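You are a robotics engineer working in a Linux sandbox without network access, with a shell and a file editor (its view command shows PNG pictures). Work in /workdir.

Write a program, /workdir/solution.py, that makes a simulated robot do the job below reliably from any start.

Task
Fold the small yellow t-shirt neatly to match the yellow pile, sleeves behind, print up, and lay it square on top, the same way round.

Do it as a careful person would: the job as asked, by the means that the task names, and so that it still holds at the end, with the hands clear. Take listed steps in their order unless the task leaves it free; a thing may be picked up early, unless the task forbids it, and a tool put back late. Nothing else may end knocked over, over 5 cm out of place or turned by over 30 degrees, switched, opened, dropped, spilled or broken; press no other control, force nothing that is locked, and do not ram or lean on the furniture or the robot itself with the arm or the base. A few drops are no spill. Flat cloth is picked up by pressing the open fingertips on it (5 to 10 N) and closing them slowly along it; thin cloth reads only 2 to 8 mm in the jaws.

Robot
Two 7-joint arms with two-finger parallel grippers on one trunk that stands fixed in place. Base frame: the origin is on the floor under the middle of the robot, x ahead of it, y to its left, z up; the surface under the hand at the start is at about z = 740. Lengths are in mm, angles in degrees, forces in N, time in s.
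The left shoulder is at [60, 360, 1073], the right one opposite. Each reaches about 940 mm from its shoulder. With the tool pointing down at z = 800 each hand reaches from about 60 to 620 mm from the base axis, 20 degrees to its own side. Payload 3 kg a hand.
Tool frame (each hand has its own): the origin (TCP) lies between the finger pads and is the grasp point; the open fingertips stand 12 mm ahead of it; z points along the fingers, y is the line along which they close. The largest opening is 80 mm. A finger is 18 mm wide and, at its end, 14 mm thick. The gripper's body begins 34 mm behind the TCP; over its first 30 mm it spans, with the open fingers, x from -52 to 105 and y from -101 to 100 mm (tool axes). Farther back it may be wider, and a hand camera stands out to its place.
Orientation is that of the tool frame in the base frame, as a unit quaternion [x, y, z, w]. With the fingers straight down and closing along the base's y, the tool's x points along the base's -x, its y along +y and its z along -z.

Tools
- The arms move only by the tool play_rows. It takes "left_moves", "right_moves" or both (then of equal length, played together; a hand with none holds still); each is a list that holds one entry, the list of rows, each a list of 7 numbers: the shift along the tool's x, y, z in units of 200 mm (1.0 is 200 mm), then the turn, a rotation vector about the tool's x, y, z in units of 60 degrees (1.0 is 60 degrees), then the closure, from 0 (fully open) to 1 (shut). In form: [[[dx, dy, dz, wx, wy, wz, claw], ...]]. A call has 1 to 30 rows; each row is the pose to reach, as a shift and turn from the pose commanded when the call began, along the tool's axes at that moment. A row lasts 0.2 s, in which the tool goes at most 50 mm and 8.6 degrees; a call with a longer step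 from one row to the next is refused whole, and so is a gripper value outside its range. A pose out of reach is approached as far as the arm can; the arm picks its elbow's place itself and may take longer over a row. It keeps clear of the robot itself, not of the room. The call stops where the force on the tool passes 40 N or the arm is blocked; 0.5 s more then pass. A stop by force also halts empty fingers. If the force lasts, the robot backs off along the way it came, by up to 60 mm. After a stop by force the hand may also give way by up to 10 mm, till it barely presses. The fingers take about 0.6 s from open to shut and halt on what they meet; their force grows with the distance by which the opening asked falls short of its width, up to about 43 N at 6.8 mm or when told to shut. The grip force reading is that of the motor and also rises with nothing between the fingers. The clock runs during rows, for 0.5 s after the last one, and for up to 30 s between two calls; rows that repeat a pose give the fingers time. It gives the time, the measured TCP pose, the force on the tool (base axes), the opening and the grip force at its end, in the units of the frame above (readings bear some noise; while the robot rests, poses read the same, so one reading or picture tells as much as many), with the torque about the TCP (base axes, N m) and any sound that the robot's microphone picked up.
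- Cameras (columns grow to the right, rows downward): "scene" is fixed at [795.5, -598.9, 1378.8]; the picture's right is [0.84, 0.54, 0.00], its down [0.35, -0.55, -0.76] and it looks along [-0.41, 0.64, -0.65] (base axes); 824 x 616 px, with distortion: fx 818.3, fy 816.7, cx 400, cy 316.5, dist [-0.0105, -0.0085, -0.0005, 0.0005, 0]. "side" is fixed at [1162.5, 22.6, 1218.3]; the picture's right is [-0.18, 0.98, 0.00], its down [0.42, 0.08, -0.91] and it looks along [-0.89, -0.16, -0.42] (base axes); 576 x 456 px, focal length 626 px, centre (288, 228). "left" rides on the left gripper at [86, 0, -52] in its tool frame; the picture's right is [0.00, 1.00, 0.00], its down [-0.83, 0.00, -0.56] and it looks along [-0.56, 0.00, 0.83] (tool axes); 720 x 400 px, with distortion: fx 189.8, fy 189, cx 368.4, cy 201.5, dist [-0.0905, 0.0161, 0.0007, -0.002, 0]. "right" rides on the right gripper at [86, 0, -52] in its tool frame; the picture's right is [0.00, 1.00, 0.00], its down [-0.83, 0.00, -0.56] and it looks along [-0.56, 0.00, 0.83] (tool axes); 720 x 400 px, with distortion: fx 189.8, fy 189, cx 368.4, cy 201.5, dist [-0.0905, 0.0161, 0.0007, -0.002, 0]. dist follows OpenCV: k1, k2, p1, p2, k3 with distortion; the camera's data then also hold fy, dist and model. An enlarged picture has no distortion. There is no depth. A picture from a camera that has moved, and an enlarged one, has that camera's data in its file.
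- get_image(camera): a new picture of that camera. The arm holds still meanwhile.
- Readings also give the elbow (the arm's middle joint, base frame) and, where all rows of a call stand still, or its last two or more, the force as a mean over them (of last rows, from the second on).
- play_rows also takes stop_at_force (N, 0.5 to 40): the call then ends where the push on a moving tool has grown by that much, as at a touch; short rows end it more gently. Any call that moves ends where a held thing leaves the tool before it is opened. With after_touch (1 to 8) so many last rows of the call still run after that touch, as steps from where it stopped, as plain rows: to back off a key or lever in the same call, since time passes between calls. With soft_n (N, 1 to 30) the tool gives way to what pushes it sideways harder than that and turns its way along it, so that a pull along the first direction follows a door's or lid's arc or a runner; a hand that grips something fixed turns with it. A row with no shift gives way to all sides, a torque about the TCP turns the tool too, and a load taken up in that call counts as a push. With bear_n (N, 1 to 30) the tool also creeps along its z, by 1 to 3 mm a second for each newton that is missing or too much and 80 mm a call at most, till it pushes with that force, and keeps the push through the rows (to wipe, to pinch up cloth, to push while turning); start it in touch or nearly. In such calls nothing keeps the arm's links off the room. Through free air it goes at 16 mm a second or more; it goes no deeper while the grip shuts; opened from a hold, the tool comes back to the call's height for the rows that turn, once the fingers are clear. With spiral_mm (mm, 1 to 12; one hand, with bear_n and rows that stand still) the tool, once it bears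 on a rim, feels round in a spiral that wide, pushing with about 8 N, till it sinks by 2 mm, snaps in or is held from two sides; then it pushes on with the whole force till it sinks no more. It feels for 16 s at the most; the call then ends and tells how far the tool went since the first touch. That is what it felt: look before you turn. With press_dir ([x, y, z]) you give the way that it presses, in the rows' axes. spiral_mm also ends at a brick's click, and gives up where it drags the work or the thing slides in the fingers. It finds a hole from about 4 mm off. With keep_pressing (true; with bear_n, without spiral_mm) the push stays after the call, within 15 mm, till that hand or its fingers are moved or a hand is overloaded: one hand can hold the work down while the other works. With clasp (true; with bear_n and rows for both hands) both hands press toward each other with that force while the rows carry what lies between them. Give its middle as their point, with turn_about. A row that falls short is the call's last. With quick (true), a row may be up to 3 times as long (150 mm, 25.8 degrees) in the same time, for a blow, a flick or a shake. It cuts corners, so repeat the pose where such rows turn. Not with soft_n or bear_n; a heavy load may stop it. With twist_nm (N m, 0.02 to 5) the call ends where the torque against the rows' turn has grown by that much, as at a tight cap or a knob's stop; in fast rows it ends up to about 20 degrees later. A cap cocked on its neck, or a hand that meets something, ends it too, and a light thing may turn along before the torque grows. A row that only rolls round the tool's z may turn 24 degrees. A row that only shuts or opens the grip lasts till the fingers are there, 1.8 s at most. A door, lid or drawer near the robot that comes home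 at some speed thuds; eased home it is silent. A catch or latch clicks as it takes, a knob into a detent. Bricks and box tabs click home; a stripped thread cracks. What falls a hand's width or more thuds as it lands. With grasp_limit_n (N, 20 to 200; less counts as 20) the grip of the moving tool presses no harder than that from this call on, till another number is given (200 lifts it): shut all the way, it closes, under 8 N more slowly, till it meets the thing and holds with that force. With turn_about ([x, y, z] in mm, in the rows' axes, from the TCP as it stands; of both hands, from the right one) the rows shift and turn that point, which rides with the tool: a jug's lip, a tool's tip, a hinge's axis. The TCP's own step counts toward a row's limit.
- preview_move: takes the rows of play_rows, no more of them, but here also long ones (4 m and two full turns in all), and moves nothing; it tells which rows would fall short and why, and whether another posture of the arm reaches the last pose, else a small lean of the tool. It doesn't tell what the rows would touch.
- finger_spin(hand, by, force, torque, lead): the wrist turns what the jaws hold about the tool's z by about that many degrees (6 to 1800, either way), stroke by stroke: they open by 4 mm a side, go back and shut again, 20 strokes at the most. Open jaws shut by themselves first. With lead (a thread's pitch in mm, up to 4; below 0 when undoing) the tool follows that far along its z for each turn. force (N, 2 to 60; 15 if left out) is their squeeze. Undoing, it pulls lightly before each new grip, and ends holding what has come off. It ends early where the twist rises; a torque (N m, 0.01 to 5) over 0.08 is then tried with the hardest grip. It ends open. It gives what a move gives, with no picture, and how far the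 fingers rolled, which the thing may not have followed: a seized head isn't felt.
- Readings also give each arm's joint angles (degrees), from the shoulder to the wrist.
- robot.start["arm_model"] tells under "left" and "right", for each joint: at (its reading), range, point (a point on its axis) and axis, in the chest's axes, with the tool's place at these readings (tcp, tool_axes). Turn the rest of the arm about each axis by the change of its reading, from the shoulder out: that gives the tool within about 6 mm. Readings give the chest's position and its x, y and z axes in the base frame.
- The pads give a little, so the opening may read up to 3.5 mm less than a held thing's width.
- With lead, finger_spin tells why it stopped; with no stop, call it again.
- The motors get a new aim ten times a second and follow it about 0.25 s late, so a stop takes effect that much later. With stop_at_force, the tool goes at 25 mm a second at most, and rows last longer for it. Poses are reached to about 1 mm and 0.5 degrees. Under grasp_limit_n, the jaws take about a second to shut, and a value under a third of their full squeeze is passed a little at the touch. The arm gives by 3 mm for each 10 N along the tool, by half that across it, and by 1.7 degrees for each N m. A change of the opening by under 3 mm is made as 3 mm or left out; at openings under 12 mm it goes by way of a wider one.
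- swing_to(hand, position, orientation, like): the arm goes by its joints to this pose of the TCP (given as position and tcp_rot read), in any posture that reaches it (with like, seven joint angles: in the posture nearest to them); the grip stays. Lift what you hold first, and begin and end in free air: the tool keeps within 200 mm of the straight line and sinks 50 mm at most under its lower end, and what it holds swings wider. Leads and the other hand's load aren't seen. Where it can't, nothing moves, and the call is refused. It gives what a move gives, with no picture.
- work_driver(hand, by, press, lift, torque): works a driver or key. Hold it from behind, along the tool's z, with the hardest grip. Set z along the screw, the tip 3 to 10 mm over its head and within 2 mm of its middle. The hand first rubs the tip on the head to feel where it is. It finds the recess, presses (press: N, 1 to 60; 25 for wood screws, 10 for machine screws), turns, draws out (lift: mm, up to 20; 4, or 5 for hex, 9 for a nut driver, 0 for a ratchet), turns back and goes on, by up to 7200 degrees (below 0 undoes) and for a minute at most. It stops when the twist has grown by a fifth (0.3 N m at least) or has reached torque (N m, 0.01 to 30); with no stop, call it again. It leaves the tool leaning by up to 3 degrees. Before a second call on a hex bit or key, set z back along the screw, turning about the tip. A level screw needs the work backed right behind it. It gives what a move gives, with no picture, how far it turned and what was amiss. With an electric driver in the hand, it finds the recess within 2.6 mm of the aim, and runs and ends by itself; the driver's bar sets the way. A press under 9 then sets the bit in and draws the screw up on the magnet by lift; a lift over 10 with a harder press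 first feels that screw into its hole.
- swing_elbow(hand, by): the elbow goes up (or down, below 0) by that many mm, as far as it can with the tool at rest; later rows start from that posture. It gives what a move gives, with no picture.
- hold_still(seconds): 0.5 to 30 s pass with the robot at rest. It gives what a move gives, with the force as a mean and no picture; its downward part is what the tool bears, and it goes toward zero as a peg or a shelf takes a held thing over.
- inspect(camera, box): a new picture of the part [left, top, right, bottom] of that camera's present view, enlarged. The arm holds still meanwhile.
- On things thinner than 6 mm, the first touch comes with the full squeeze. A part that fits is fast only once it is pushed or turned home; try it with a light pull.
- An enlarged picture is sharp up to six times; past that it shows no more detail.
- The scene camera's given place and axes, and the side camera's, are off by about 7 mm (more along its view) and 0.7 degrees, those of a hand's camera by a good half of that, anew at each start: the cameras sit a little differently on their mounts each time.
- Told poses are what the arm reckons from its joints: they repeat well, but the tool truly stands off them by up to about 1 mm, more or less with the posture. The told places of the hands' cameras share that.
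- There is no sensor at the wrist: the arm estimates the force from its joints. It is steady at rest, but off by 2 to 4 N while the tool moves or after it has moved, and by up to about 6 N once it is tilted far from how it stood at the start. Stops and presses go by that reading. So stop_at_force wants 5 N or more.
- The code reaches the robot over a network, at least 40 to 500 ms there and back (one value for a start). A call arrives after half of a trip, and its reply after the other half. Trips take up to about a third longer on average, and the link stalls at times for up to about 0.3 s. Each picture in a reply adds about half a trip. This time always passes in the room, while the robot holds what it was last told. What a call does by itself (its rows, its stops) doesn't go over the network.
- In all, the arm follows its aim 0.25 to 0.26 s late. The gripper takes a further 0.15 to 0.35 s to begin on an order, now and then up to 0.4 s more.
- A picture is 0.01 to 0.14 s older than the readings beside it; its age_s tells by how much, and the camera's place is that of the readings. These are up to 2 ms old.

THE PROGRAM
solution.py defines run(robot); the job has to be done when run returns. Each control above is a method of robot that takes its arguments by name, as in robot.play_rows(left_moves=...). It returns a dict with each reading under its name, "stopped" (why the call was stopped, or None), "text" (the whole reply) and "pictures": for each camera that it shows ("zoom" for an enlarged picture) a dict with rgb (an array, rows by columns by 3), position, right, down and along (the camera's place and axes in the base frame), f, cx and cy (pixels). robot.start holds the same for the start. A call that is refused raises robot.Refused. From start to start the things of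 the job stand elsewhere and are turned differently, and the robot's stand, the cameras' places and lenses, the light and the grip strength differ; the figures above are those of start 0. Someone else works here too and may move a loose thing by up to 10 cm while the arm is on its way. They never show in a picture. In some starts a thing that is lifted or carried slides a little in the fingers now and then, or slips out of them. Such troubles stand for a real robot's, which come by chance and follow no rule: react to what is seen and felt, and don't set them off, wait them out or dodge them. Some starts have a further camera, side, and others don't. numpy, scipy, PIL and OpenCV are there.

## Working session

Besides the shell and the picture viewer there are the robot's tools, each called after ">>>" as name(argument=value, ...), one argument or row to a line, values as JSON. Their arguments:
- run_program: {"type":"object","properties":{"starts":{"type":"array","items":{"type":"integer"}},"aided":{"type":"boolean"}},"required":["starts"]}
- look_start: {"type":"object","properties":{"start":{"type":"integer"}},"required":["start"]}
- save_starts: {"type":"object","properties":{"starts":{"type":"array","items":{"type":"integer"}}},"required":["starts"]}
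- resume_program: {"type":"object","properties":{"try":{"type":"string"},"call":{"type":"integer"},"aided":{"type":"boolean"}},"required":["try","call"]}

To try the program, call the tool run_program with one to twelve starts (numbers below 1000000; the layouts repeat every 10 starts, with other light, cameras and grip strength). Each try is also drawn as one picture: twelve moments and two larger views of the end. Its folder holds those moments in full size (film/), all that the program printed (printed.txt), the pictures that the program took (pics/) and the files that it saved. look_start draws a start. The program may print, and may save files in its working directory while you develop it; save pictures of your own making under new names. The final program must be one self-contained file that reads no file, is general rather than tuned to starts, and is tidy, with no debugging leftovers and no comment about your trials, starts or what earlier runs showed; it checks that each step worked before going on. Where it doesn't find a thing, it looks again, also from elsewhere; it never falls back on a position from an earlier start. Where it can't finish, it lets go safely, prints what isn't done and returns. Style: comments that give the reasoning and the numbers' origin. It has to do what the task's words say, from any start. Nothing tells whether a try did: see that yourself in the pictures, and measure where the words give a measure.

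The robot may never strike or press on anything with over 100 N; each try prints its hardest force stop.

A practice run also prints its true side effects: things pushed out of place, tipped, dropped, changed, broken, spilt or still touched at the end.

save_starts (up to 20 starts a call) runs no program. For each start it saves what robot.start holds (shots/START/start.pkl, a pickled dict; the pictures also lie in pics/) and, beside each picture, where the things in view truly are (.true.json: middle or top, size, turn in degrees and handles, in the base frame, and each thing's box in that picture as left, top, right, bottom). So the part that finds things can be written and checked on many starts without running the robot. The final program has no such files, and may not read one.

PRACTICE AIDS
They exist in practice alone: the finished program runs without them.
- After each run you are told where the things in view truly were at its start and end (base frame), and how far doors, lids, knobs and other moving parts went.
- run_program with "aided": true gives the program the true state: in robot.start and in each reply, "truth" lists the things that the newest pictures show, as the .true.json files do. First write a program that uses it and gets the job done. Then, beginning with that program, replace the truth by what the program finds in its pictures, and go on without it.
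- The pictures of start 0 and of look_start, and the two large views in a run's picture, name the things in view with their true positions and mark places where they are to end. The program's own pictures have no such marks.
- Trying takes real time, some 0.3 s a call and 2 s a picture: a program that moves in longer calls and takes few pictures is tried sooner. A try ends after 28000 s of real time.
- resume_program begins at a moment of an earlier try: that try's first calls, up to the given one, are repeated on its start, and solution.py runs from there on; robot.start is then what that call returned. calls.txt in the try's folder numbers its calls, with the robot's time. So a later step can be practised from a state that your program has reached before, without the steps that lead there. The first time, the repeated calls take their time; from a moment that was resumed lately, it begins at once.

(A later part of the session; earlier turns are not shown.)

```bash
cd /workdir && wc -l dev/main.py && sed -n 1,420p dev/main.py
```

```text
1353 dev/main.py
"""Fold the yellow t-shirt like those on the yellow pile and lay it on top of them.

1. Open it out.  What hangs lowest from any grip is a corner, so a few regrasps end with
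   two opposite corners in the hands.  Laid down by these, the shirt shows a whole side.
2. Fold the sides.  Hung by that side's sleeve and hem corner it unfurls.  It is laid on its
   print and the held side is turned in.  Taken by this crease and turned like a page over
   the other side, it becomes a strip with the print up and both sleeves behind.
3. Fold it in half.  Picked up across its middle and trailed onto the pile, the hem half
   ends under the collar half.
Each step ends with a look, and what is seen decides the next one.

Places on the table are complex numbers x + iy, directions are complex numbers of length 1,
and heights count from the table top.  Lengths are in mm, angles in degrees.
"""
from collections import namedtuple

import cv2
import numpy as np
from scipy import ndimage
from scipy.optimize import least_squares
from scipy.spatial.transform import Rotation
import os, re, time  #D
np.set_printoptions(precision=1, suppress=True, linewidth=220)  #D
_LOG = open('log.txt', 'w'); _N = [0]  #D
START = int((re.findall(r'start(\d+)', os.getcwd()) or [0])[-1])  #D
def log(*a): print(*[np.round(v, 2) if isinstance(v, (float, complex)) else v for v in a], file=_LOG, flush=True)  #D
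def save(name, rgb): _N[0] += 1; cv2.imwrite('v%02d_%s.jpg' % (_N[0], name), np.ascontiguousarray(rgb[..., ::-1]))  #D

# The robot, from its description.
HANDS = ('left', 'right')
OTHER = {'left': 'right', 'right': 'left'}
SIDE = {'left': 1, 'right': -1}
SHOULDER = {'left': 60 + 360j, 'right': 60 - 360j}
TABLE = 740.0
SHOULDER_HEIGHT = 1073.0 - TABLE
CAMERA_AT = np.array([86.0, 0.0, -52.0])
CAMERA_AXES = np.array([[0, 1, 0], [-0.826, 0, -0.563], [-0.563, 0, 0.826]])
# Distance from shoulder to wrist within which the elbow keeps off the ends of its range.
STRETCH = (225, 707)
# Turn of the hand against the arm's direction that the last joint allows, less 15 degrees.
YAW_RANGE = {'left': (-194, 104), 'right': (-104, 194)}

# The shirt's measures as u + iv: u runs from the back of the neck to the hem, v across.
COLLAR, SHOULDER_SEAM = -13 + 49j, 20 + 135j
SLEEVE_TIP, CUFF_END, ARMPIT, HEM_CORNER = 90 + 245j, 163 + 192j, 150 + 152j, 402 + 150j
BAND = 122                     # u of the middle of the print's red line
# Where the lengthwise folds lie, at the u where they are held.  The strip spreads by about 20
# on its way to the pile, most at the hem, so it is made that much narrower than the pile.
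CREASES = np.array([50 + 85j, 382 + 78j])
# Where the cloth leaves fingers that hold a side, or the hem: 20 in from each corner, and what the pinch takes up.
SIDE_GRIPS = np.array([SLEEVE_TIP - 8 - 29j, HEM_CORNER - 29 - 36j])
HEM_GRIPS = np.array([HEM_CORNER, np.conj(HEM_CORNER)]) - 30 - np.array([16j, -16j])
WAIST = 208                    # u of the cross fold: the pile's length, less the collar's points
# A folded shirt of the pile, about its middle: its red line, its size and its thickness.
PILE_BAND, PILE_LENGTH, PILE_WIDTH, LAYER = 27, 222, 183, 21

APART = 16                     # lean by which two hands make room for each other's wrists
FEASIBLE = 7                   # a plan that costs more breaks a limit of the arms or the table
TIME_LIMIT = 1500              # s; no new attempt is begun after this
TIME_LIMIT = 380  #D


class Mishap(Exception):
    """A step didn't work out; the shirt is opened out anew."""


# ---------------------------------------------------------------------------- geometry

def cis(angle):
    return np.exp(1j * np.radians(angle))


def deg(z):
    return np.angle(z, deg=True)


def unit(z):
    return z / (np.abs(z) + 1e-9)


def dot(a, b):
    return (a * np.conj(b)).real


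def mirrored(half):
    """The closed outline of which these points are one half."""
    half = np.array(half, complex)
    return np.concatenate([half, np.conj(half[::-1])])


def along_outline(corners, step):
    return np.concatenate([np.linspace(a, b, int(abs(b - a) / step) + 1, endpoint=False)
                           for a, b in zip(corners, np.roll(corners, -1))])


def crease_at(u):
    return np.interp(u, CREASES.real, CREASES.imag)


def clipped(points, least=-np.inf, most=np.inf):
    return np.real(points) + 1j * np.clip(np.imag(points), least, most)


FLAT = mirrored([2 + 15j, COLLAR, -3 + 56j, SHOULDER_SEAM, SLEEVE_TIP, CUFF_END, ARMPIT, HEM_CORNER])
ONE_SIDE_IN = np.array([-10 + 85j, 402 + 78j, *np.conj([HEM_CORNER, ARMPIT, CUFF_END, SLEEVE_TIP, SHOULDER_SEAM])])
FOLDED = mirrored([-95 + 15j, -108 + 49j, -99 + 58j, -87 + 88j, 97 + 87j, 107 + 76j])


class Frame:
    """Axes on the table: an origin and the direction of u; v is to its left, or with sign -1 its right."""

    def __init__(self, origin, axis, sign=1):
        self.origin, self.axis, self.sign = origin, axis, sign

    def __call__(self, local):
        return self.origin + self.axis * (local if self.sign > 0 else np.conj(local))

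    def way(self, local):
        return self(local) - self.origin

    def local(self, place):
        local = (place - self.origin) / self.axis
        return local if self.sign > 0 else np.conj(local)


# ---------------------------------------------------------------------------- the arms

def tool_axes(yaw, lean):
    """Fingers down and turned by yaw, then pointing toward `lean` by its length in degrees.

    They close along i * cis(yaw), and the camera is on the side -cis(yaw).
    """
    tilt = Rotation.from_rotvec([lean.imag, -lean.real, 0], degrees=True)
    return (tilt * Rotation.from_euler('z', yaw, degrees=True)).as_matrix() @ np.diag([-1.0, 1, -1])


def stretch(hand, place, height, lean):
    """Distance from shoulder to wrist; the wrist is 207 behind the TCP and 88 off its axis."""
    tilt = np.radians(np.abs(lean))
    level, up = np.sin(tilt) * unit(lean), -np.cos(tilt)
    away, rise = SHOULDER[hand] - place + 207 * level, SHOULDER_HEIGHT - height + 207 * up
    axial = dot(away, level) + rise * up
    return np.hypot(axial, np.sqrt(np.abs(away) ** 2 + rise ** 2 - axial ** 2) - 88)


def overstretch(hand, place, height, lean):
    length = stretch(hand, place, height, lean)
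    return np.maximum(length - STRETCH[1], STRETCH[0] - length)


def allowed_yaw(hand, place, yaw):
    return np.clip(yaw, *(deg(place - SHOULDER[hand]) + np.array(YAW_RANGE[hand])))


# A way point of two hands that hold the cloth between them; speed is in mm a row.
Stop = namedtuple('Stop', 'places heights lean gap speed', defaults=(0, 0, 25))


def to(place=np.nan, height=np.nan, yaw=np.nan, lean=np.nan, gap=np.nan):
    """A way point of one hand; what is left out stays as it is."""
    return np.array([place, height, yaw, lean, gap], complex)


def balls(hand, place, height, lean, yaw=None):
    """An arm with its elbow up, as balls (place, height, radius) that include a margin.

    The forearm bulges to its left at the wrist.  With a yaw, the gripper's body is added.
    """
    tilt = np.radians(np.abs(lean))
    back, up = -np.sin(tilt) * unit(lean), np.cos(tilt)
    out = unit(place + 207 * back - SHOULDER[hand])
    wrist, level = place + 207 * back - 88 * out, height + 207 * up + 88 * dot(back, out)
    forearm, rise = 0.75 * (SHOULDER[hand] - wrist), 630 - level
    parts = [(place + 110 * back, height + 110 * up, 66), (place + 237 * back, height + 237 * up, 50),
             (wrist, level, 84), (wrist + 36j * out, level, 84),
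             (wrist + 36j * out + 0.3 * forearm, level + 0.3 * rise, 66), (wrist + 0.6 * forearm, level + 0.6 * rise, 60)]
    if yaw is not None:
        parts += [(place + 60 * back + cis(yaw) * side, height + 60 * up, 45) for side in (70j, -70j, -80)]
    return parts


def clearance(left, right):
    """Room between the two arms; each is given by the arguments of `balls`."""
    return np.min([np.hypot(np.abs(a - b), height_a - height_b) - radius_a - radius_b
                   for a, height_a, radius_a in balls('left', *left)
                   for b, height_b, radius_b in balls('right', *right)], axis=0)


def parked(hand):
    """Out of the other arm's way and above all that stands on the table."""
    return to(SHOULDER[hand] + 450 * cis(55 * SIDE[hand]), 330, 55 * SIDE[hand], 0)


def viewing(hand, target, height):
    """The pose that has the camera over the target, or as near to that as the arm gets."""
    distance, outward = abs(target - SHOULDER[hand]), unit(target - SHOULDER[hand])
    radius = np.clip(distance, 300, 560)
    # The fingers hide the far rim of the picture, so its middle aims 17 degrees past the
    # target; the camera itself looks 34 degrees ahead of the fingers.
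    lean = (np.degrees(np.arctan2(distance - radius, height)) - 17) * outward
    x, y, z = tool_axes(deg(outward), lean) @ CAMERA_AT
    return to(SHOULDER[hand] + radius * outward - complex(x, y), height - z, deg(outward), lean, 80)


class Arms:
    """Plays way points as rows and keeps track of the commanded poses and of what is held."""

    def __init__(self, robot):
        self.robot, self.reading = robot, robot.start
        if 't' not in self.reading: self.reading = robot.hold_still(seconds=.5)  #D
        self.pose, self.axes, self.holding = {}, {}, set()
        for hand in HANDS:
            self.pose[hand] = to(yaw=0, gap=self.reading[hand + '_width'])
            self.pose[hand][2] = deg(complex(*self.reading[hand + '_position'][:2]) - SHOULDER[hand]) + SIDE[hand] * self.reading[hand + '_joint angles'][6]  #D
            self.take_reading(hand)

    def place(self, hand):
        return self.pose[hand][0]

    def height(self, hand):
        return self.pose[hand][1].real

    def yaw(self, hand):
        return self.pose[hand][2].real

    def has_cloth(self, hand):
        """Shut on nothing the jaws read 0, on one layer 2 mm."""
        return self.reading[hand + '_width'] > 1

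    def take_stock(self):
        """After a call that broke off, go by what the jaws read."""
        self.holding = {hand for hand in HANDS if 1 < self.reading[hand + '_width'] < 25}
        for hand in HANDS:
            self.pose[hand][4] = 0 if hand in self.holding else max(40, self.reading[hand + '_width'])

    def take_reading(self, hand):
        x, y, z = self.reading[hand + '_position']
        axes = Rotation.from_quat(self.reading[hand + '_tcp_rot']).as_matrix()
        lean = unit(complex(*axes[:2, 2])) * np.degrees(np.arccos(min(1, -axes[2, 2])))
        upright = tool_axes(0, lean).T @ axes
        yaw = self.yaw(hand) + deg(complex(upright[0, 0], -upright[1, 0]) / cis(self.yaw(hand)))
        self.pose[hand] = to(complex(x, y), z - TABLE, yaw, lean, self.pose[hand][4])
        self.axes[hand] = axes

    @staticmethod
    def reachable_axes(hand, pose):
        """The pose's axes, leaning out or in by as much as it takes to reach its place."""
        place, height, yaw, lean = pose[0], pose[1].real, pose[2].real, pose[3]
        far = stretch(hand, place, height, lean) > np.mean(STRETCH)
        leans = lean + (1 if far else -1) * unit(place - SHOULDER[hand]) * np.arange(90)
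        # Near the table the hand's body, 105 from its axis, limits the lean.
        leans = leans[np.abs(leans) <= max(abs(lean), min(60, 28 + height / 4))]
        lean = leans[np.argmin(np.maximum(overstretch(hand, place, height, leans), 0))]
        return tool_axes(allowed_yaw(hand, place, yaw), lean)

    def steps(self, ways, speeds):
        """Cut the ways into steps that a row allows (50 mm and 8.6 degrees), both hands abreast."""
        pose, axes, steps = dict(self.pose), dict(self.axes), []
        for k in range(max(map(len, ways.values()))):
            start = dict(pose)
            goal = {hand: np.where(np.isnan(way[k]), pose[hand], way[k]) if k < len(way) else pose[hand]
                    for hand, way in ways.items()}
            change = np.abs([goal[hand] - pose[hand] for hand in ways])
            if change.max() < 1.2:
                continue
            count = np.ceil(max(np.hypot(change[:, 0], change[:, 1]).max() / speeds[min(k, len(speeds) - 1)],
                                np.hypot(change[:, 2], change[:, 3]).max() / 8, 1))
            for progress in np.arange(1, count + 1) / count:
                aim = {hand: self.between(hand, start[hand], goal[hand], progress) for hand in ways}
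                turn = {hand: Rotation.from_matrix(axes[hand].T @ self.reachable_axes(hand, aim[hand]))
                        for hand in ways}
                parts = int(max(max(np.degrees(turn[hand].magnitude()) / 8.4,
                                    np.linalg.norm((aim[hand] - pose[hand])[:2]) / 49.8) for hand in ways)) + 1
                for share in np.arange(1, parts + 1) / parts:
                    steps.append({hand: (pose[hand] + share * (aim[hand] - pose[hand]),
                                         axes[hand] @ Rotation.from_rotvec(share * turn[hand].as_rotvec()).as_matrix())
                                  for hand in ways})
                for hand in ways:
                    pose[hand], axes[hand] = steps[-1][hand]
        return steps

    def between(self, hand, start, goal, progress):
        """A pose on the straight line; a hand that moves alone bends it round its shoulder."""
        pose = start + progress * (goal - start)
        if len(self.holding) < 2:
            away = np.array([start[0], goal[0], pose[0]]) - SHOULDER[hand]
            pose[0] = SHOULDER[hand] + unit(away[2]) * max(abs(away[2]), min(430, *np.abs(away[:2])))
        return pose

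    def would_meet(self, steps):
        """Whether these steps leave the arms no room, and less than they have now."""
        poses = [np.array([self.pose[hand]] + [step[hand][0] for step in steps if hand in step]).T for hand in HANDS]
        room = clearance(*[(pose[0], pose[1].real, pose[3], pose[2].real) for pose in poses])
        if room.min() < 25: log('   room', room.min(), room.argmin(), len(room))  #D
        return room.min() < min(0, room[0] - 5)

    def row(self, hand, pose, axes):
        change = pose - self.pose[hand]
        shift = self.axes[hand].T @ [change[0].real, change[0].imag, change[1].real]
        turn = Rotation.from_matrix(self.axes[hand].T @ axes).as_rotvec(degrees=True)
        return [float(v) for v in (*shift / 200, *turn / 60, np.clip(1 - pose[4].real / 80, 0, 1))]

    def feel_down(self, hand, height):
        """Sink toward a height until the fingers meet something."""
        steps = self.steps({hand: [to(height=height)]}, (6,))
        self.reading = self.robot.play_rows(
            stop_at_force=6, **{hand + '_moves': [[self.row(hand, *step[hand]) for step in steps]]})
        self.take_reading(hand)
        log('  felt', self.height(hand), self.reading['stopped'], self.reading[hand + '_wrist_force'])  #D

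    def move(self, speeds=(48,), **ways):
        """Lead each hand through its way points; speeds are in mm a row, one for each leg.

        Hands that would meet on the way go one after the other, in the order given.
        """
        steps = self.steps(ways, speeds)
        if steps and self.would_meet(steps):
            if len(ways) == 1 or len(self.holding) == 2:
                raise Mishap('the arms would meet')
            for hand, way in ways.items():
                self.move(speeds, **{hand: way})
            return
        for first in range(0, len(steps), 30):
            chunk = steps[first:first + 30]
            self.reading = self.robot.play_rows(
                **{hand + '_moves': [[self.row(hand, *step[hand]) for step in chunk]] for hand in ways})
            trouble = self.reading['stopped']
            if self.reading['t'] > TIME_LIMIT + 40: raise SystemExit  #D
            for hand in ways:
                self.pose[hand], self.axes[hand] = chunk[-1][hand]
                x, y, z = self.reading[hand + '_position']
                miss = np.hypot(abs(complex(x, y) - self.place(hand)), z - TABLE - self.height(hand))
                if miss > 4: log('   MISS', hand, miss, self.pose[hand])  #D
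                if miss > 4 or self.reading['stopped']:
                    self.take_reading(hand)
                if miss > 25:
                    trouble = trouble or f'the {hand} arm fell short'
                if self.pose[hand][4].real > 10:
                    self.holding.discard(hand)
            log('  t=%.1f (%d rows)' % (self.reading['t'], len(chunk)), *[f"{h[0].upper()} {np.round(self.reading[h + '_position'])} y{self.yaw(h):.0f} w{self.reading[h + '_width']} F{np.round(self.reading[h + '_wrist_force']).astype(int).tolist()} j3 {self.reading[h + '_joint angles'][2]:.0f} e{((complex(*self.reading[h + '_elbow'][:2]) - SHOULDER[h]) / unit(self.place(h) - SHOULDER[h])).imag:.0f}" for h in ways])  #D
            if trouble: log('   TEXT', [l for l in self.reading['text'].split('\n') if not l.startswith(('left_', 'right_', 'chest', 't:'))])  #D
            for hand in [hand for hand in self.holding if not self.has_cloth(hand)]:
                self.holding.discard(hand)
                trouble = f'the cloth slipped out of the {hand} hand'
            if trouble:
                raise Mishap(trouble)

    def approach(self, goals, fresh=False):
        """Ways for empty hands, up and over to poses well above the table, in the order given.

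        Row by row an elbow wanders sideways, until a joint is at its end.  An arm that shows this
        (or has far to turn, or is wanted `fresh`) is swung there at once, with its elbow up.
        """
        ways = {}
        for hand, goal in goals.items():
            if fresh or abs(self.reading[hand + '_joint angles'][2]) > 42 or abs(goal[2] - self.yaw(hand)) > 125:
                self.move(**ways, **{hand: [self.rise(hand)]})
                ways = {arrived: [to(), to()] for arrived in ways}
                self.swing(hand, np.where(np.isnan(goal), self.pose[hand], goal))
            ways[hand] = [self.rise(hand), goal]
        return ways

    def swing(self, hand, goal):
        place, bearing = goal[0], deg(goal[0] - SHOULDER[hand])
        yaw = allowed_yaw(hand, place, goal[2].real)
        try:
            self.reading = self.robot.swing_to(
                hand=hand, position=[place.real, place.imag, TABLE + goal[1].real],
                orientation=Rotation.from_matrix(self.reachable_axes(hand, goal)).as_quat().tolist(),
                like=[-SIDE[hand] * bearing, 0, 0, 125, 0, 55, SIDE[hand] * (yaw - bearing)])
        except self.robot.Refused as refusal:
            log('  SWING REFUSED', refusal)  #D
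            return
        self.pose[hand][2] = yaw
        self.take_reading(hand)
        log('  t=%.1f swing' % self.reading['t'], hand, self.reading[hand + '_position'], self.reading[hand + '_joint angles'], self.reading['stopped'])  #D
        if self.reading['stopped']:
            raise Mishap(self.reading['stopped'])

    def carry(self, stops, apart=0, loose=0):
        """Move both hands with the cloth between them; they turn with the line that joins them.

        Stops have the left hand first.  `apart` leans the wrists away from each other.  The way
        through the first `loose` stops may bend to give the arms room.
        """
        places = np.array([self.place(hand) for hand in HANDS])
        heights, yaws = np.array([self.pose[hand][1:3].real for hand in HANDS]).T
        middle, half = places.mean(), (places[0] - places[1]) / 2
        ticks, outward = 20 * np.arange(-7, 8), np.array([1, -1])
        shifts, ways, legs = (ticks[:, None] + 1j * ticks).ravel(), {hand: [] for hand in HANDS}, []
        for k, ((left, right), new_heights, lean, gap, speed) in enumerate(stops):
            ratio = (left - right) / 2 / half
            # Short chords, so that the span hardly changes while the pair turns.
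            count = int(max(abs(deg(ratio)) / 20, abs((left + right) / 2 - middle) / 140 if k <= loose else 0)) + 1
            for remaining in range(count, 0, -1):
                middle += ((left + right) / 2 - middle) / remaining
                heights = heights + (new_heights - heights) / remaining
                half, yaws = half * ratio ** (1 / count), yaws + deg(ratio) / count
                places, leans = middle + outward * half, lean - apart * outward * unit(half)
                if k < loose or (k == loose > 0 and remaining > 1):
                    cost = aloft_cost(places[:, None] + shifts, heights, leans) + np.abs(shifts) / 40
                    places = places + shifts[cost.argmin()]
                legs.append(speed)
                for hand, *pose in zip(HANDS, places, heights, yaws, leans):
                    ways[hand].append(to(*pose, gap))
        self.move(legs, **ways)

    def pinch(self, stances, gap, floor=0, fresh=False):
        """Press the open fingertips on the cloth with about 7 N, shut them and lift a little.

        A stance is (place, yaw, lean).  A floor above the table's is felt for.
        """
        for _ in range(2):
            # The fingertips stand 12 ahead of the TCP and are 18 wide.
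            touch = {hand: floor + 1 + 12 * cis(abs(lean)).real + 9 * cis(abs(lean)).imag
                     for hand, (_, _, lean) in stances.items()}
            # The hand that is over the table goes first and so makes room for the other.
            goals = {hand: to(stances[hand][0], 150, *stances[hand][1:], gap) if hand in stances else parked(hand)
                     for hand in sorted(HANDS, key=lambda h: (h in stances, SIDE[h] * self.place(h).imag))
                     if hand not in self.holding}
```

```bash
cd /workdir && sed -n 420,900p dev/main.py
```

```text
                     if hand not in self.holding}
            ways = self.approach(goals, fresh)
            if floor > LAYER:
                self.move(**ways)
                for hand in stances:
                    self.feel_down(hand, touch[hand])
            else:
                for hand in stances:
                    ways[hand] += [to(height=touch[hand] + above) for above in (44, 8, 0)]
                # At 12 mm a row an unseen thing under the fingers is met with less than 100 N.
                self.move((48, 48, 40, 12, 8), **ways)
            # The arm gives by 0.3 mm for each N.
            level = {hand: self.height(hand) + np.clip(0.3 * (self.reading[hand + '_wrist_force'][2] - 6), -1.3, 8)
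                     for hand in stances}
            try:
                self.move(**{hand: [to(height=level[hand]), to(gap=0)] for hand in stances})
            except Mishap:
                # Cloth that bunches under a fingertip needs more room.
                log('WEDGED')  #D
                self.move((1.5,), **{hand: [to(height=self.height(hand) + 3)] for hand in stances})
            self.move((16,), **{hand: [to(height=level[hand] + 15)] for hand in stances})
            self.holding |= {hand for hand in stances if self.has_cloth(hand)}
            stances = {hand: stance for hand, stance in stances.items() if hand not in self.holding}
            if not stances:
                return
            log('EMPTY', stances)  #D
        raise Mishap('the fingers closed on nothing')

    def rise(self, hand):
        """Way point that clears the things on the table before the hand travels."""
        return to(height=max(self.height(hand), 150))

    def release(self, hand):
        self.move(**{hand: [to(height=min(self.height(hand), 90)), to(gap=70), to(height=150)]})

    def picture(self, hand, places, height):
        """An enlarged picture of these places; the box comes from the camera's stated lens."""
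        away = np.asarray(places) - self.place(hand)
        rays = np.column_stack([away.real, away.imag, np.full(len(away), height - self.height(hand))])
        rays = (rays @ self.axes[hand] - CAMERA_AT) @ CAMERA_AXES.T
        rays = rays[:, :2] / np.maximum(rays[:, 2:], 30)
        r2 = np.minimum((rays ** 2).sum(1, keepdims=True), 6)
        pixels = [368, 201] + 190 * rays * (1 - 0.09 * r2 + 0.016 * r2 ** 2)
        box = [*np.clip(pixels.min(0), 0, [680, 360]), *np.clip(pixels.max(0), 40, [720, 400])]
        reply = self.robot.inspect(camera=hand, box=[int(v) for v in box])
        self.truth = ([t for t in reply.get('truth') or [] if 'small' in t['name']] or [None])[0]  #D
        if self.truth: log('   truth', {k: v for k, v in self.truth.items() if k in ('own_corners', 'neck', 'lies_open', 'top_z')})  #D
        return reply['pictures']['zoom']


# ---------------------------------------------------------------------------- seeing

# One side of the shirt as it lies: the frame's v points to it, and flaw tells by how many mm
# its outline is off that of a flat shirt.
Side = namedtuple('Side', 'sleeve hem frame flaw')


class Top:
    """A hand camera's picture laid out on a level plane, as seen from straight above."""

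    def __init__(self, picture, middle, half, height=4, mm=1.5):
        self.picture, self.height, self.mm, self.corner = picture, height, mm, middle + half * (1 + 1j)
        ticks = mm * np.arange(int(2 * half / mm))
        self.places = self.corner - ticks[:, None] - 1j * ticks
        self.camera, self.camera_height = complex(*picture['position'][:2]), picture['position'][2] - TABLE
        away = self.places - self.camera
        rays = np.dstack([away.real, away.imag, np.full(away.shape, height - self.camera_height)])
        depth = np.maximum(rays @ picture['along'], 1)
        x, y = rays @ picture['right'] / depth, rays @ picture['down'] / depth
        r2 = np.minimum(x * x + y * y, 7)
        k1, k2 = (0, 0) if picture.get('dist') is None else picture['dist'][:2]
        scale = 1 + k1 * r2 + k2 * r2 ** 2
        column = picture['cx'] + picture['f'] * x * scale - 0.5
        row = picture['cy'] + picture.get('fy', picture['f']) * y * scale - 0.5
        rows, columns = picture['rgb'].shape[:2]
        own_hand = (y > 0.58) | ((y > 0.2) & (np.abs(x) > 0.25) & (np.abs(x) < 0.45 + 1.3 * (y - 0.2)))
        self.seen = (r2 < 6) & ~own_hand & (column > 0) & (column < columns - 1) & (row > 0) & (row < rows - 1)
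        rgb = cv2.remap(picture['rgb'], column.astype(np.float32), row.astype(np.float32), cv2.INTER_LINEAR)
        self.draw = rgb.copy()  #D
        self.rgb = cv2.GaussianBlur(rgb.astype(np.float32), (0, 0), 0.8)
        # Colours as shares of the brightness, which shade leaves alone.  The shirt's yellow
        # reads about 0.28 and wood 0.13; in redness the shirt reads 0.06 and its red line 0.24.
        r, g, b = np.moveaxis(self.rgb / (self.rgb.sum(2, keepdims=True) + 20), 2, 0)
        self.redness = (r - g) * (g > b)
        self.yellow = (np.minimum(r, g) - b > 0.19) | (self.redness > 0.2)

    def index(self, places):
        offset = (self.corner - np.asarray(places)) / self.mm
        return np.array([offset.real, offset.imag])

    def read(self, field, places):
        places = np.asarray(places)
        return ndimage.map_coordinates(np.asarray(field, np.float32), self.index(places.ravel()),
                                       order=1, mode='nearest').reshape(places.shape)

    def outside(self, mask):
        """Distance from a region, below zero within it."""
        return self.mm * (ndimage.distance_transform_edt(~mask) - ndimage.distance_transform_edt(mask))

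    def filled(self, corners):
        mask = np.zeros(self.places.shape, np.uint8)
        return cv2.fillPoly(mask, [self.index(corners)[::-1].T.round().astype(np.int32)], 1) > 0

    def blobs(self, mask, least):
        """The connected parts of a region that are larger than `least` mm2, largest first."""
        labels, _ = ndimage.label(mask)
        areas = np.bincount(labels.ravel())[1:] * self.mm ** 2
        return [labels == k + 1 for k in np.argsort(-areas) if areas[k] > least]

    def cloth(self, without=False):
        """The largest piece of yellow cloth with its print, or None."""
        blobs = self.blobs(ndimage.binary_opening(self.yellow & ~np.asarray(without)), 5000)
        return ndimage.binary_fill_holes(blobs[0]) if blobs else None

    def bands(self, cloth):
        """The print's red lines, each as a frame whose v runs along the lettering."""
        frames, red = [], (self.redness > 0.14) & cloth
        for blob in self.blobs(ndimage.binary_closing(red, iterations=int(6 / self.mm) + 1), 700):
            spots = self.places[blob]
            spread = ((spots - spots.mean()) ** 2).mean()
            frames.append(Frame(spots.mean(), 1j * unit(np.sqrt(spread))))
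        return frames

    def outline(self, cloth):
        """The points round a region's rim, and which of them lie on its convex hull."""
        contour = max(cv2.findContours(cloth.astype(np.uint8), cv2.RETR_EXTERNAL, cv2.CHAIN_APPROX_NONE)[0], key=len)
        return self.places[contour[:, 0, 1], contour[:, 0, 0]], np.sort(cv2.convexHull(contour, returnPoints=False)[:, 0])

    def sides(self, cloth):
        """The sleeves that show with their shoulder and the hem corner under them, across a notch."""
        (rim, hull), sides = self.outline(cloth), []
        model = along_outline(FLAT, 10)
        model, slope = model[(model.imag > 0) & (model.real < 395)], unit(HEM_CORNER - SLEEVE_TIP)
        for first, last in zip(hull, np.roll(hull, -1)):
            bay = np.roll(rim, -first)[:(last - first) % len(rim) + 1]
            if not 190 < abs(bay[-1] - bay[0]) < 380:
                continue
            depths = dot(bay - bay[0], 1j * unit(bay[-1] - bay[0]))
            notch = bay[np.abs(depths).argmax()]
            sleeve, hem = sorted((bay[0], bay[-1]), key=lambda end: abs(end - notch))
            if np.abs(depths).max() < 20:
                continue
            line = Frame(hem, unit(hem - sleeve), -np.sign(dot(notch - hem, 1j * (hem - sleeve))))
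            frame, misses = self.fit(cloth, model, Frame(line(-HEM_CORNER / slope), line.way(1 / slope), line.sign))
            sleeve, hem = (max(rim[np.abs(rim - near) < 100], key=lambda z: dot(z, frame.way(way)))
                           for near, way in ((sleeve, -0.3 + 1j), (hem, 1 + 1j)))
            flaw = np.abs(misses).mean() + (abs(sleeve - frame(SLEEVE_TIP)) + abs(hem - frame(HEM_CORNER))) / 10
            log('   bay', np.round([sleeve, hem]), 'flaw', flaw)  #D
            sides.append(Side(sleeve, hem, frame, flaw))
        return sides

    def hems(self, cloth):
        """The straight edges between two corners that are about as long as the hem, each with its flaw."""
        (rim, hull), found = self.outline(cloth), []
        reach = int(45 / self.mm)
        bend = np.abs(deg((np.roll(rim, -reach) - rim) / (rim - np.roll(rim, reach) + 1e-9)))
        corners = [k for k in np.flatnonzero((bend > 50) & (bend == ndimage.maximum_filter1d(bend, 2 * reach, mode='wrap')))
                   if np.abs(rim[hull] - rim[k]).min() < 10]
        for first, last in zip(corners, np.roll(corners, -1)):
            edge = np.roll(rim, -first)[:(last - first) % len(rim) + 1]
            waviness = np.abs(dot(edge - edge[0], 1j * unit(edge[-1] - edge[0]))).max()
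            flaw = waviness + abs(abs(edge[-1] - edge[0]) - 2 * HEM_CORNER.imag) / 2 + np.abs(bend[[first, last]] - 90).sum() / 5
            found.append((flaw, edge[[0, -1]]))
        return found

    def fit(self, mask, points, guess):
        """Lay points of an outline on a region's rim; gives their frame and how far outside each is."""
        outside = self.outside(mask).astype(np.float32)

        def frame(q):
            return Frame(complex(q[0], q[1]), cis(q[2]), guess.sign)

        def misses(q):
            return self.read(outside, frame(q)(points))

        def slopes(q):
            return np.column_stack([misses(q + step / 2) - misses(q - step / 2) for step in np.eye(3)])

        best = least_squares(misses, [guess.origin.real, guess.origin.imag, deg(guess.axis)], slopes,
                             loss='soft_l1', f_scale=4, x_scale=[4, 4, 1], max_nfev=30)
        return frame(best.x), best.fun
    def px(self, p): return tuple(int(round(v)) for v in self.index(p)[::-1])  #D
    def mark(self, p, col=(255, 0, 255), r=3): cv2.circle(self.draw, self.px(p), r, col, -1)  #D
    def poly(self, P, col=(255, 0, 255)): [cv2.line(self.draw, self.px(a), self.px(b), col, 1) for a, b in zip(P, np.roll(P, -1))]  #D
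    def text(self, s, k=0): cv2.putText(self.draw, s, (4, len(self.draw) - 8 - 18 * k), 0, .55, (255, 255, 255), 2)  #D


def tip(spots, score):
    """The outermost of a cloth's spots by some score, and the direction from it into the cloth."""
    end = spots[np.argmax(score)]
    return end, unit(spots[np.abs(spots - end) < 45].mean() - end)


def edges(local, u):
    """Where a cloth, given by its spots in a frame, ends to both sides at one u."""
    across = local.imag[np.abs(local.real - u) < 8]
    if len(across) < 20:
        raise Mishap('the shirt is not where it was laid')
    return np.percentile(across, [0.5, 99.5])


def folded_shirt(top):
    """Find a folded shirt by its red line and its outline; gives its frame and the misfit."""
    cloth, found = ndimage.binary_fill_holes(top.yellow), [(None, np.inf)]
    for band in top.bands(cloth):
        # The print lies toward the fold, which tells the collar's end from the other.
        for axis in (band.axis, -band.axis):
            frame, misses = top.fit(cloth, along_outline(FOLDED, 8), Frame(band.origin - PILE_BAND * axis, axis))
            found.append((frame, np.abs(misses).mean() + 0.2 * abs(frame(PILE_BAND) - band.origin)))
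    return min(found, key=lambda f: f[1])


# ---------------------------------------------------------------------------- planning

def laying(grips, far, cut=0, short=0):
    """Stops by which two hands lay down what hangs from them, sinking as fast as they travel along v.

    The grips and the v of the cloth's `far` end are given as they will lie; the lower hand arrives
    first, and waits.  Beginning late by `cut` crumples that much; `short` leaves that much in the air.
    """
    start, (low, high) = far - 30 + cut, np.sort(grips.imag)
    stops = [Stop(grips.real + 1j * start, grips.imag - far + 60, speed=48)]
    for v in np.unique(np.clip([start, low - 70, low, high - 70, high], start, high - short)):
        remaining = np.maximum(grips.imag - v, 0)
        heights = np.interp(remaining, [0, 70, high - start], [28, 65, min(high - far + 10, high - start)])
        stops.append(Stop(grips - 1j * remaining, heights, -1j * np.interp(remaining, [0, 140], [20, 0]),
                          speed=34 if len(stops) == 2 else 25))
    return stops


def turning(grips, creases, short=0):
    """Stops that take the grips over to their mirror images, in an arc too flat to drag the rest."""
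    radius = grips.imag - creases - 2
    return [Stop(clipped(grips + 1j * radius * (a.real - 1), most=grips.imag.max() - short),
                 28 + 0.62 * radius * a.imag, -20j * a.real, speed=28) for a in cis(np.arange(30, 181, 30))]


def draping(held, widths):
    """Stops that lay a shirt on its print by the `held` crease and go back over it, which leaves a strip.

    On the way out the free side is drawn straight, and that fixes where it lies.  On the way back
    the hands keep just slack enough not to drag it, and the new crease rolls along at half their
    speed.  The way is that for a width of 190.
    """
    way = [(-335, 390, 0, 0), (-285, 300, 0, 0), (-60, 140, 0, 0), (-175, 165, 0, 0),
           (-285, 110, 0.5, 10), (-330, 50, 1, 12), (-360, 38, 1, 20)]
    return [Stop(held + 1j * (v + 2 * share * (190 - widths)), np.full(2, height), 1j * lean, speed=45 if v == -335 else 30)
            for v, height, share, lean in way]


def leaving(stop):
    """Stops that let go and slip the lower fingers out from under the cloth's end."""
    beyond = stop.places - 30 * unit(stop.lean)
    return [stop._replace(gap=44), Stop(beyond, stop.heights + 4, stop.lean, 44), Stop(beyond, np.full(2, 150), 0, 44, 48)]


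def wall(excess, scale):
    """A cost that is 1 at a limit and grows e-fold with each `scale` past it."""
    return np.exp(np.minimum(excess / scale, 40))


def carry_cost(hand, place, height):
    # The reach with as much lean as the height allows, less 20 mm.
    radius, limit = np.abs(place - SHOULDER[hand]), np.interp(height, [15, 100, 330, 560], [810, 855, 900, 860])
    # A leaning hand must keep off the feet of both arms.
    return wall(radius - limit, 12) + wall(325 - radius, 12) + wall(245 - np.abs(place - SHOULDER[OTHER[hand]]), 12)


def clash_cost(places, heights=(15, 15), leans=(0, 0)):
    """The arms want 25 mm between them, and seen from above they must not cross."""
    room = clearance(*zip(places, heights, leans))
    cost = wall(25 - room, 11) + 0.3 * wall(25 - room, 80)
    for hand, own, other in zip(HANDS, places, places[::-1]):
        local = (own - other) * np.conj(unit(other - SHOULDER[OTHER[hand]]))
        cost += wall(np.minimum(-local.real - 60, 60 - SIDE[hand] * local.imag), 15)
    return cost


def aloft_cost(places, heights, leans=(0, 0)):
    return sum(map(carry_cost, HANDS, places, heights)) + clash_cost(places, heights, leans)


# Where and how two hands lay the shirt down; the mark lets a plan that failed be known again.
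Plan = namedtuple('Plan', 'cost hand frame stops short mark')


class Room:
    """A map of the table and of what stands on it, and what it costs to use its places."""

    def __init__(self, tops, pile, pile_height, earlier=None):
        self.map, self.last_plan, self.failed_plans = tops[0], None, earlier.failed_plans if earlier else []
        bare, seen = [self.bare_table(top, pile) for top in tops], np.sum([top.seen for top in tops], axis=0)
        # What lies off the table's plane shifts from picture to picture, so most must agree.
        agreed = np.sum([b | top.yellow & top.seen for b, top in zip(bare, tops)], axis=0) > 0.7 * seen
        bare, shirt = np.any(bare, axis=0), np.any([top.yellow for top in tops], axis=0)
        surface = self.map.blobs(ndimage.binary_opening(agreed, iterations=3), 0)[0]
        # A shirt that lies spread out can hide a whole end of the table, which doesn't move.
        spots = np.concatenate([self.map.places[surface], pile(FOLDED), earlier.corners if earlier else []])
        self.corners = cv2.convexHull(np.float32(np.column_stack([spots.real, spots.imag])))[:, 0] @ [1, 1j]
        table = self.map.filled(self.corners)
        # A thing is what no picture shows as bare table, save the shirts and their shadows.
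        things = table & (seen > 0) & ~bare
        things = ndimage.binary_opening(things & (self.map.outside(shirt) > 25), iterations=2)
        self.to_edge, self.to_things = -self.map.outside(table), self.map.outside(things)
        self.put_pile(pile, pile_height)

    @staticmethod
    def bare_table(top, pile):
        """What has the colour that prevails round the pile, at 0.55 to 1.35 times its brightness."""
        colour = np.median(top.rgb[top.seen & ~top.yellow & (np.abs(top.places - pile(-100 - 200j)) < 260)], axis=0)
        ratio = np.log((top.rgb + 5) / (colour + 5))
        return top.seen & (np.ptp(ratio, axis=2) < 0.09) & (ratio.mean(2) > -0.6) & (ratio.mean(2) < 0.3)

    def put_pile(self, pile, height):
        self.pile, self.pile_height = pile, height
        self.to_pile = to_pile = self.map.outside(self.map.filled(pile(FOLDED * 1.09)))
        # Cloth may at need hang over the edge or touch the pile, but must keep off other things.
        self.for_cloth = [np.logaddexp(0, (5 - self.to_edge) / 12),
                          np.logaddexp(0, (15 - to_pile) / 10) + 2.5 * np.logaddexp(0, (20 - self.to_things) / 12)]
        # Fingers reach 45 from the TCP; the hand's body clears the pile, but not taller things.
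        self.for_hand = (wall(35 - self.to_edge, 15) + wall(50 - to_pile, 12) + 0.5 / (1 + wall(to_pile - 100, 15))
                         + wall(85 - self.to_things, 18))

    def cloth_cost(self, frame, outline, care=1):
        """For a piece of cloth lying in a frame; `care` weighs its touching anything."""
        points = along_outline(outline, 90)
        places = np.array([frame(z) for z in np.append(points, (points[::3] + points.mean()) / 2)])
        overhang, overlap = (self.map.read(field, places) for field in self.for_cloth)
        return 4 * overhang.mean(0) + care * (4 * overlap.mean(0) + 0.5 * overlap.max(0))

    def low_cost(self, place):
        return self.map.read(self.for_hand, place)

    def off_pile(self, place):
        """The place, shifted by up to 30 so that open fingers come down beside the pile."""
        slope = sum(step * self.map.read(self.to_pile, place + step) for step in (8, 8j, -8, -8j))
        return place + unit(slope) * np.clip(45 - self.map.read(self.to_pile, place), 0, 30)

    def pile_cost(self, place, yaw, lean):
        """For the fingers or the rim of the hand's body, 47 above their tips, coming down on the pile."""
        total, tilt = 0, cis(np.abs(lean))
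        for offset, rise in [(z, 0) for z in (42j, -42j)] + [(z, 47) for z in (100j, -100j, 30 + 90j, 30 - 90j, 52, -105)]:
            offset = offset * cis(yaw)
            height = rise and rise * tilt.real + dot(offset, unit(lean)) * tilt.imag
            total += (np.clip(1 - self.map.read(self.to_pile, place + offset) / 12, 0, 2)
                      * np.clip((self.pile_height + 2 - height) / 5, 0, 1))
        return total

    def pinch_cost(self, hand, place, closing=None):
        """A hand can lean out to reach 70 farther, but only about the line along which it closes."""
        away = place - SHOULDER[hand]
        share = 0.7 if closing is None else np.abs((unit(away) / closing).imag)
        return wall(np.abs(away) - 770 - 65 * share, 12) + wall(345 - np.abs(away), 12) + self.low_cost(place)

    def pair_cost(self, places, closing=None):
        return sum(self.pinch_cost(hand, place, closing) for hand, place in zip(HANDS, places)) + clash_cost(places)

    def waist_cost(self, places):
        """Two hands close together lean apart with their cameras outward, 105 from the fingers."""
        total, leans = 0, [-APART * SIDE[hand] * unit(places[0] - places[1]) for hand in HANDS]
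        for hand, place, lean in zip(HANDS, places, leans):
            total += self.low_cost(place) + wall(overstretch(hand, place, 15, lean) + 8, 12)
            total += wall(25 - self.map.read(self.to_pile, place - 105 * unit(lean)), 12)
        return total + clash_cost(places, leans=leans)

    def way_cost(self, frame, hand, stops):
        """For stops given in a frame, with this hand's place first."""
        total, order = 0, slice(None, None, SIDE[hand])
        for stop in stops:
            places, heights = [frame(z) for z in stop.places[order]], stop.heights[order]
            total += aloft_cost(places, heights, [frame.way(lean) for lean in np.full(2, stop.lean)[order]])
            total += sum(self.low_cost(place) for place, height in zip(places, heights) if height < 70)
        return total

    def cheapest(self, kind, cost):
        """The place and direction with the least cost: a coarse search, then a fine one round it.

        Plans like one that has ended in a mishap cost more, so that it isn't simply repeated.
        """
        grid = self.map.places[::6, ::6][self.to_edge[::6, ::6] > -60]
        places, directions = grid[np.abs(grid - 60) < 950], cis(np.arange(0, 360, 12))
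        for _ in range(2):
            places, directions = (a.ravel() for a in np.meshgrid(places, directions))
            costs = cost(places, directions) + sum(
                1.5 * np.exp(-np.abs(places - place) / 100 - 3 * np.abs(directions - direction))
                for failed, place, direction in self.failed_plans if failed == kind)
            place, direction = places[costs.argmin()], directions[costs.argmin()]
            ticks = np.arange(-36, 37, 6)
            places, directions = place + ticks[:, None] + 1j * ticks, direction * cis(np.arange(-12, 13, 2))
        return float(costs.min()), place, direction

    def plan_trail(self, hand, start):
        """Where one hand ends trailing the shirt, and which way, for the other to take its tail."""
        other, order = OTHER[hand], slice(None, None, SIDE[hand])

        def cost(end, way):
            total = carry_cost(hand, end - 480 * way, 520) + carry_cost(hand, end - 240 * way, 270) + carry_cost(hand, end, 90)
            total += np.minimum(self.low_cost(end - 30 * way), 2) + 0.001 * np.abs(end - 480 * way - start)
            total += self.cloth_cost(Frame(end, -way), mirrored([80 + 50j, 460 + 50j]))
            total += np.minimum(*[self.pinch_cost(h, end - 230 * way) for h in HANDS]) / 2
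            for tail in (end - 370 * way, end - 440 * way):
                total += self.pinch_cost(other, tail) / 2
            return total + clash_cost((end, end - 370 * way)[order], (90, 150)[order])
        total, *plan = self.cheapest(hand, cost)
        self.last_plan = (hand, *plan)
        log('trail', hand, total, plan[0], deg(plan[1]))  #D
        return plan

    def plan(self, name, hand, sign, cost, stops, short=0):
        """The plan with the frame of the least cost; the search turns it about the shirt's middle."""
        kind = name, hand, sign
        total, place, axis = self.cheapest(kind, lambda place, axis: cost(Frame(place - 200 * axis, axis, sign)))
        return Plan(total, hand, Frame(place - 200 * axis, axis, sign), stops, short, (kind, place, axis))

    def plan_lay(self, name, hand, signs, grips, shape, sequel, savings):
        """Where to lay down a shape that hangs from two grips, the first of them in this hand.

        `sequel` gives the cost of what comes next from the frame in which it will lie.  Where the
        arms can't reach far enough, one of the savings (cut, short) shortens their way.
        """
        far, high, plans = shape.imag.min(), grips.imag.max(), []
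        for cut, short in savings:
            penalty, stops = cut / 30 + short / 40, laying(grips, far, cut, short)
            if plans and min(plan.cost for plan in plans) < penalty + 1:
                break

            def cost(frame):
                return (penalty + self.cloth_cost(frame, clipped(shape, far + cut, high - short))
                        + self.way_cost(frame, hand, [stops[0], stops[-1]]) + sequel(frame))
            plans += [self.plan(name, hand, sign, cost, stops, short) for sign in signs]
        log('  plans', name, hand, signs, [round(p.cost, 1) for p in plans])  #D
        return min(plans, key=lambda plan: plan.cost)

    def either_way_cost(self, frame, places):
        """For pinching two places with whichever hands suit them; a miss costs no more than a new try."""
        return np.minimum(np.minimum(*[self.pair_cost([frame(z) for z in pair]) for pair in (places, places[::-1])]), 2 * FEASIBLE)

    def plan_ends(self, length):
        """Where to lay a shirt that hangs from its longest stretch.

        Either the other sleeve will lie 300 deep beside the held hem corner, or the whole hem will.
        """
        half = 0.48 * min(length, 460)
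        shape = 200 + np.array([-half, half, 145 - 310j, -145 - 310j])
        pairs = 200 + np.array([[half - 10, 125 - 290j], [10 - half, -125 - 290j], [135 - 295j, -135 - 295j]])
        return self.plan_lay('ends', 'left', [1, -1], shape[:2], shape,
                             lambda frame: sum(self.either_way_cost(frame, pair) for pair in pairs) / 2, [(0, 0), (70, 0)])

    def plan_hem(self):
        """Where to lay a shirt that hangs from its hem, so that one of its sides can be taken."""
        def hanging(z):
            return 200 + 1j * (z - HEM_GRIPS[0].real)

        def sequel(frame):
            costs = [self.either_way_cost(frame, hanging(pair)) for pair in (SIDE_GRIPS, np.conj(SIDE_GRIPS))]
            return np.minimum(*costs) + 0.2 * np.maximum(*costs)
        return self.plan_lay('hem', 'left', [1, -1], hanging(HEM_GRIPS), hanging(FLAT), sequel, [(0, 0), (50, 0)])

    def plan_drape(self, hand, sign):
        """Where to drape a shirt into a strip that the hands can then take across its middle."""
        stops, middle = draping(CREASES, 2 * CREASES.imag), -2j * crease_at(WAIST)

        def cost(frame):
            return (self.way_cost(frame, hand, [stops[0], stops[2], stops[-1]])
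                    + self.cloth_cost(frame, middle + mirrored([-10 + 90j, 400 + 85j]), 4)
                    + self.waist_cost([frame(WAIST + middle) + side * 62j * frame.axis for side in (-1, 1)]))
        return self.plan('drape', hand, sign, cost, stops)

    def plan_side(self, hand, sign):
        """Where to lay a shirt that hangs from one side on its print, to turn that side in."""
        end = turning(SIDE_GRIPS, crease_at(SIDE_GRIPS.real))[-1]

        def sequel(frame):
            return self.way_cost(frame, hand, [end]) + self.pair_cost([frame(z) for z in CREASES][::SIDE[hand]], frame.way(1j))
        return self.plan_lay('side', hand, [sign], SIDE_GRIPS, ONE_SIDE_IN, sequel, [(0, 0), (50, 0), (50, 60), (100, 85)])


# ---------------------------------------------------------------------------- the job

class Job:
    def __init__(self, robot):
```

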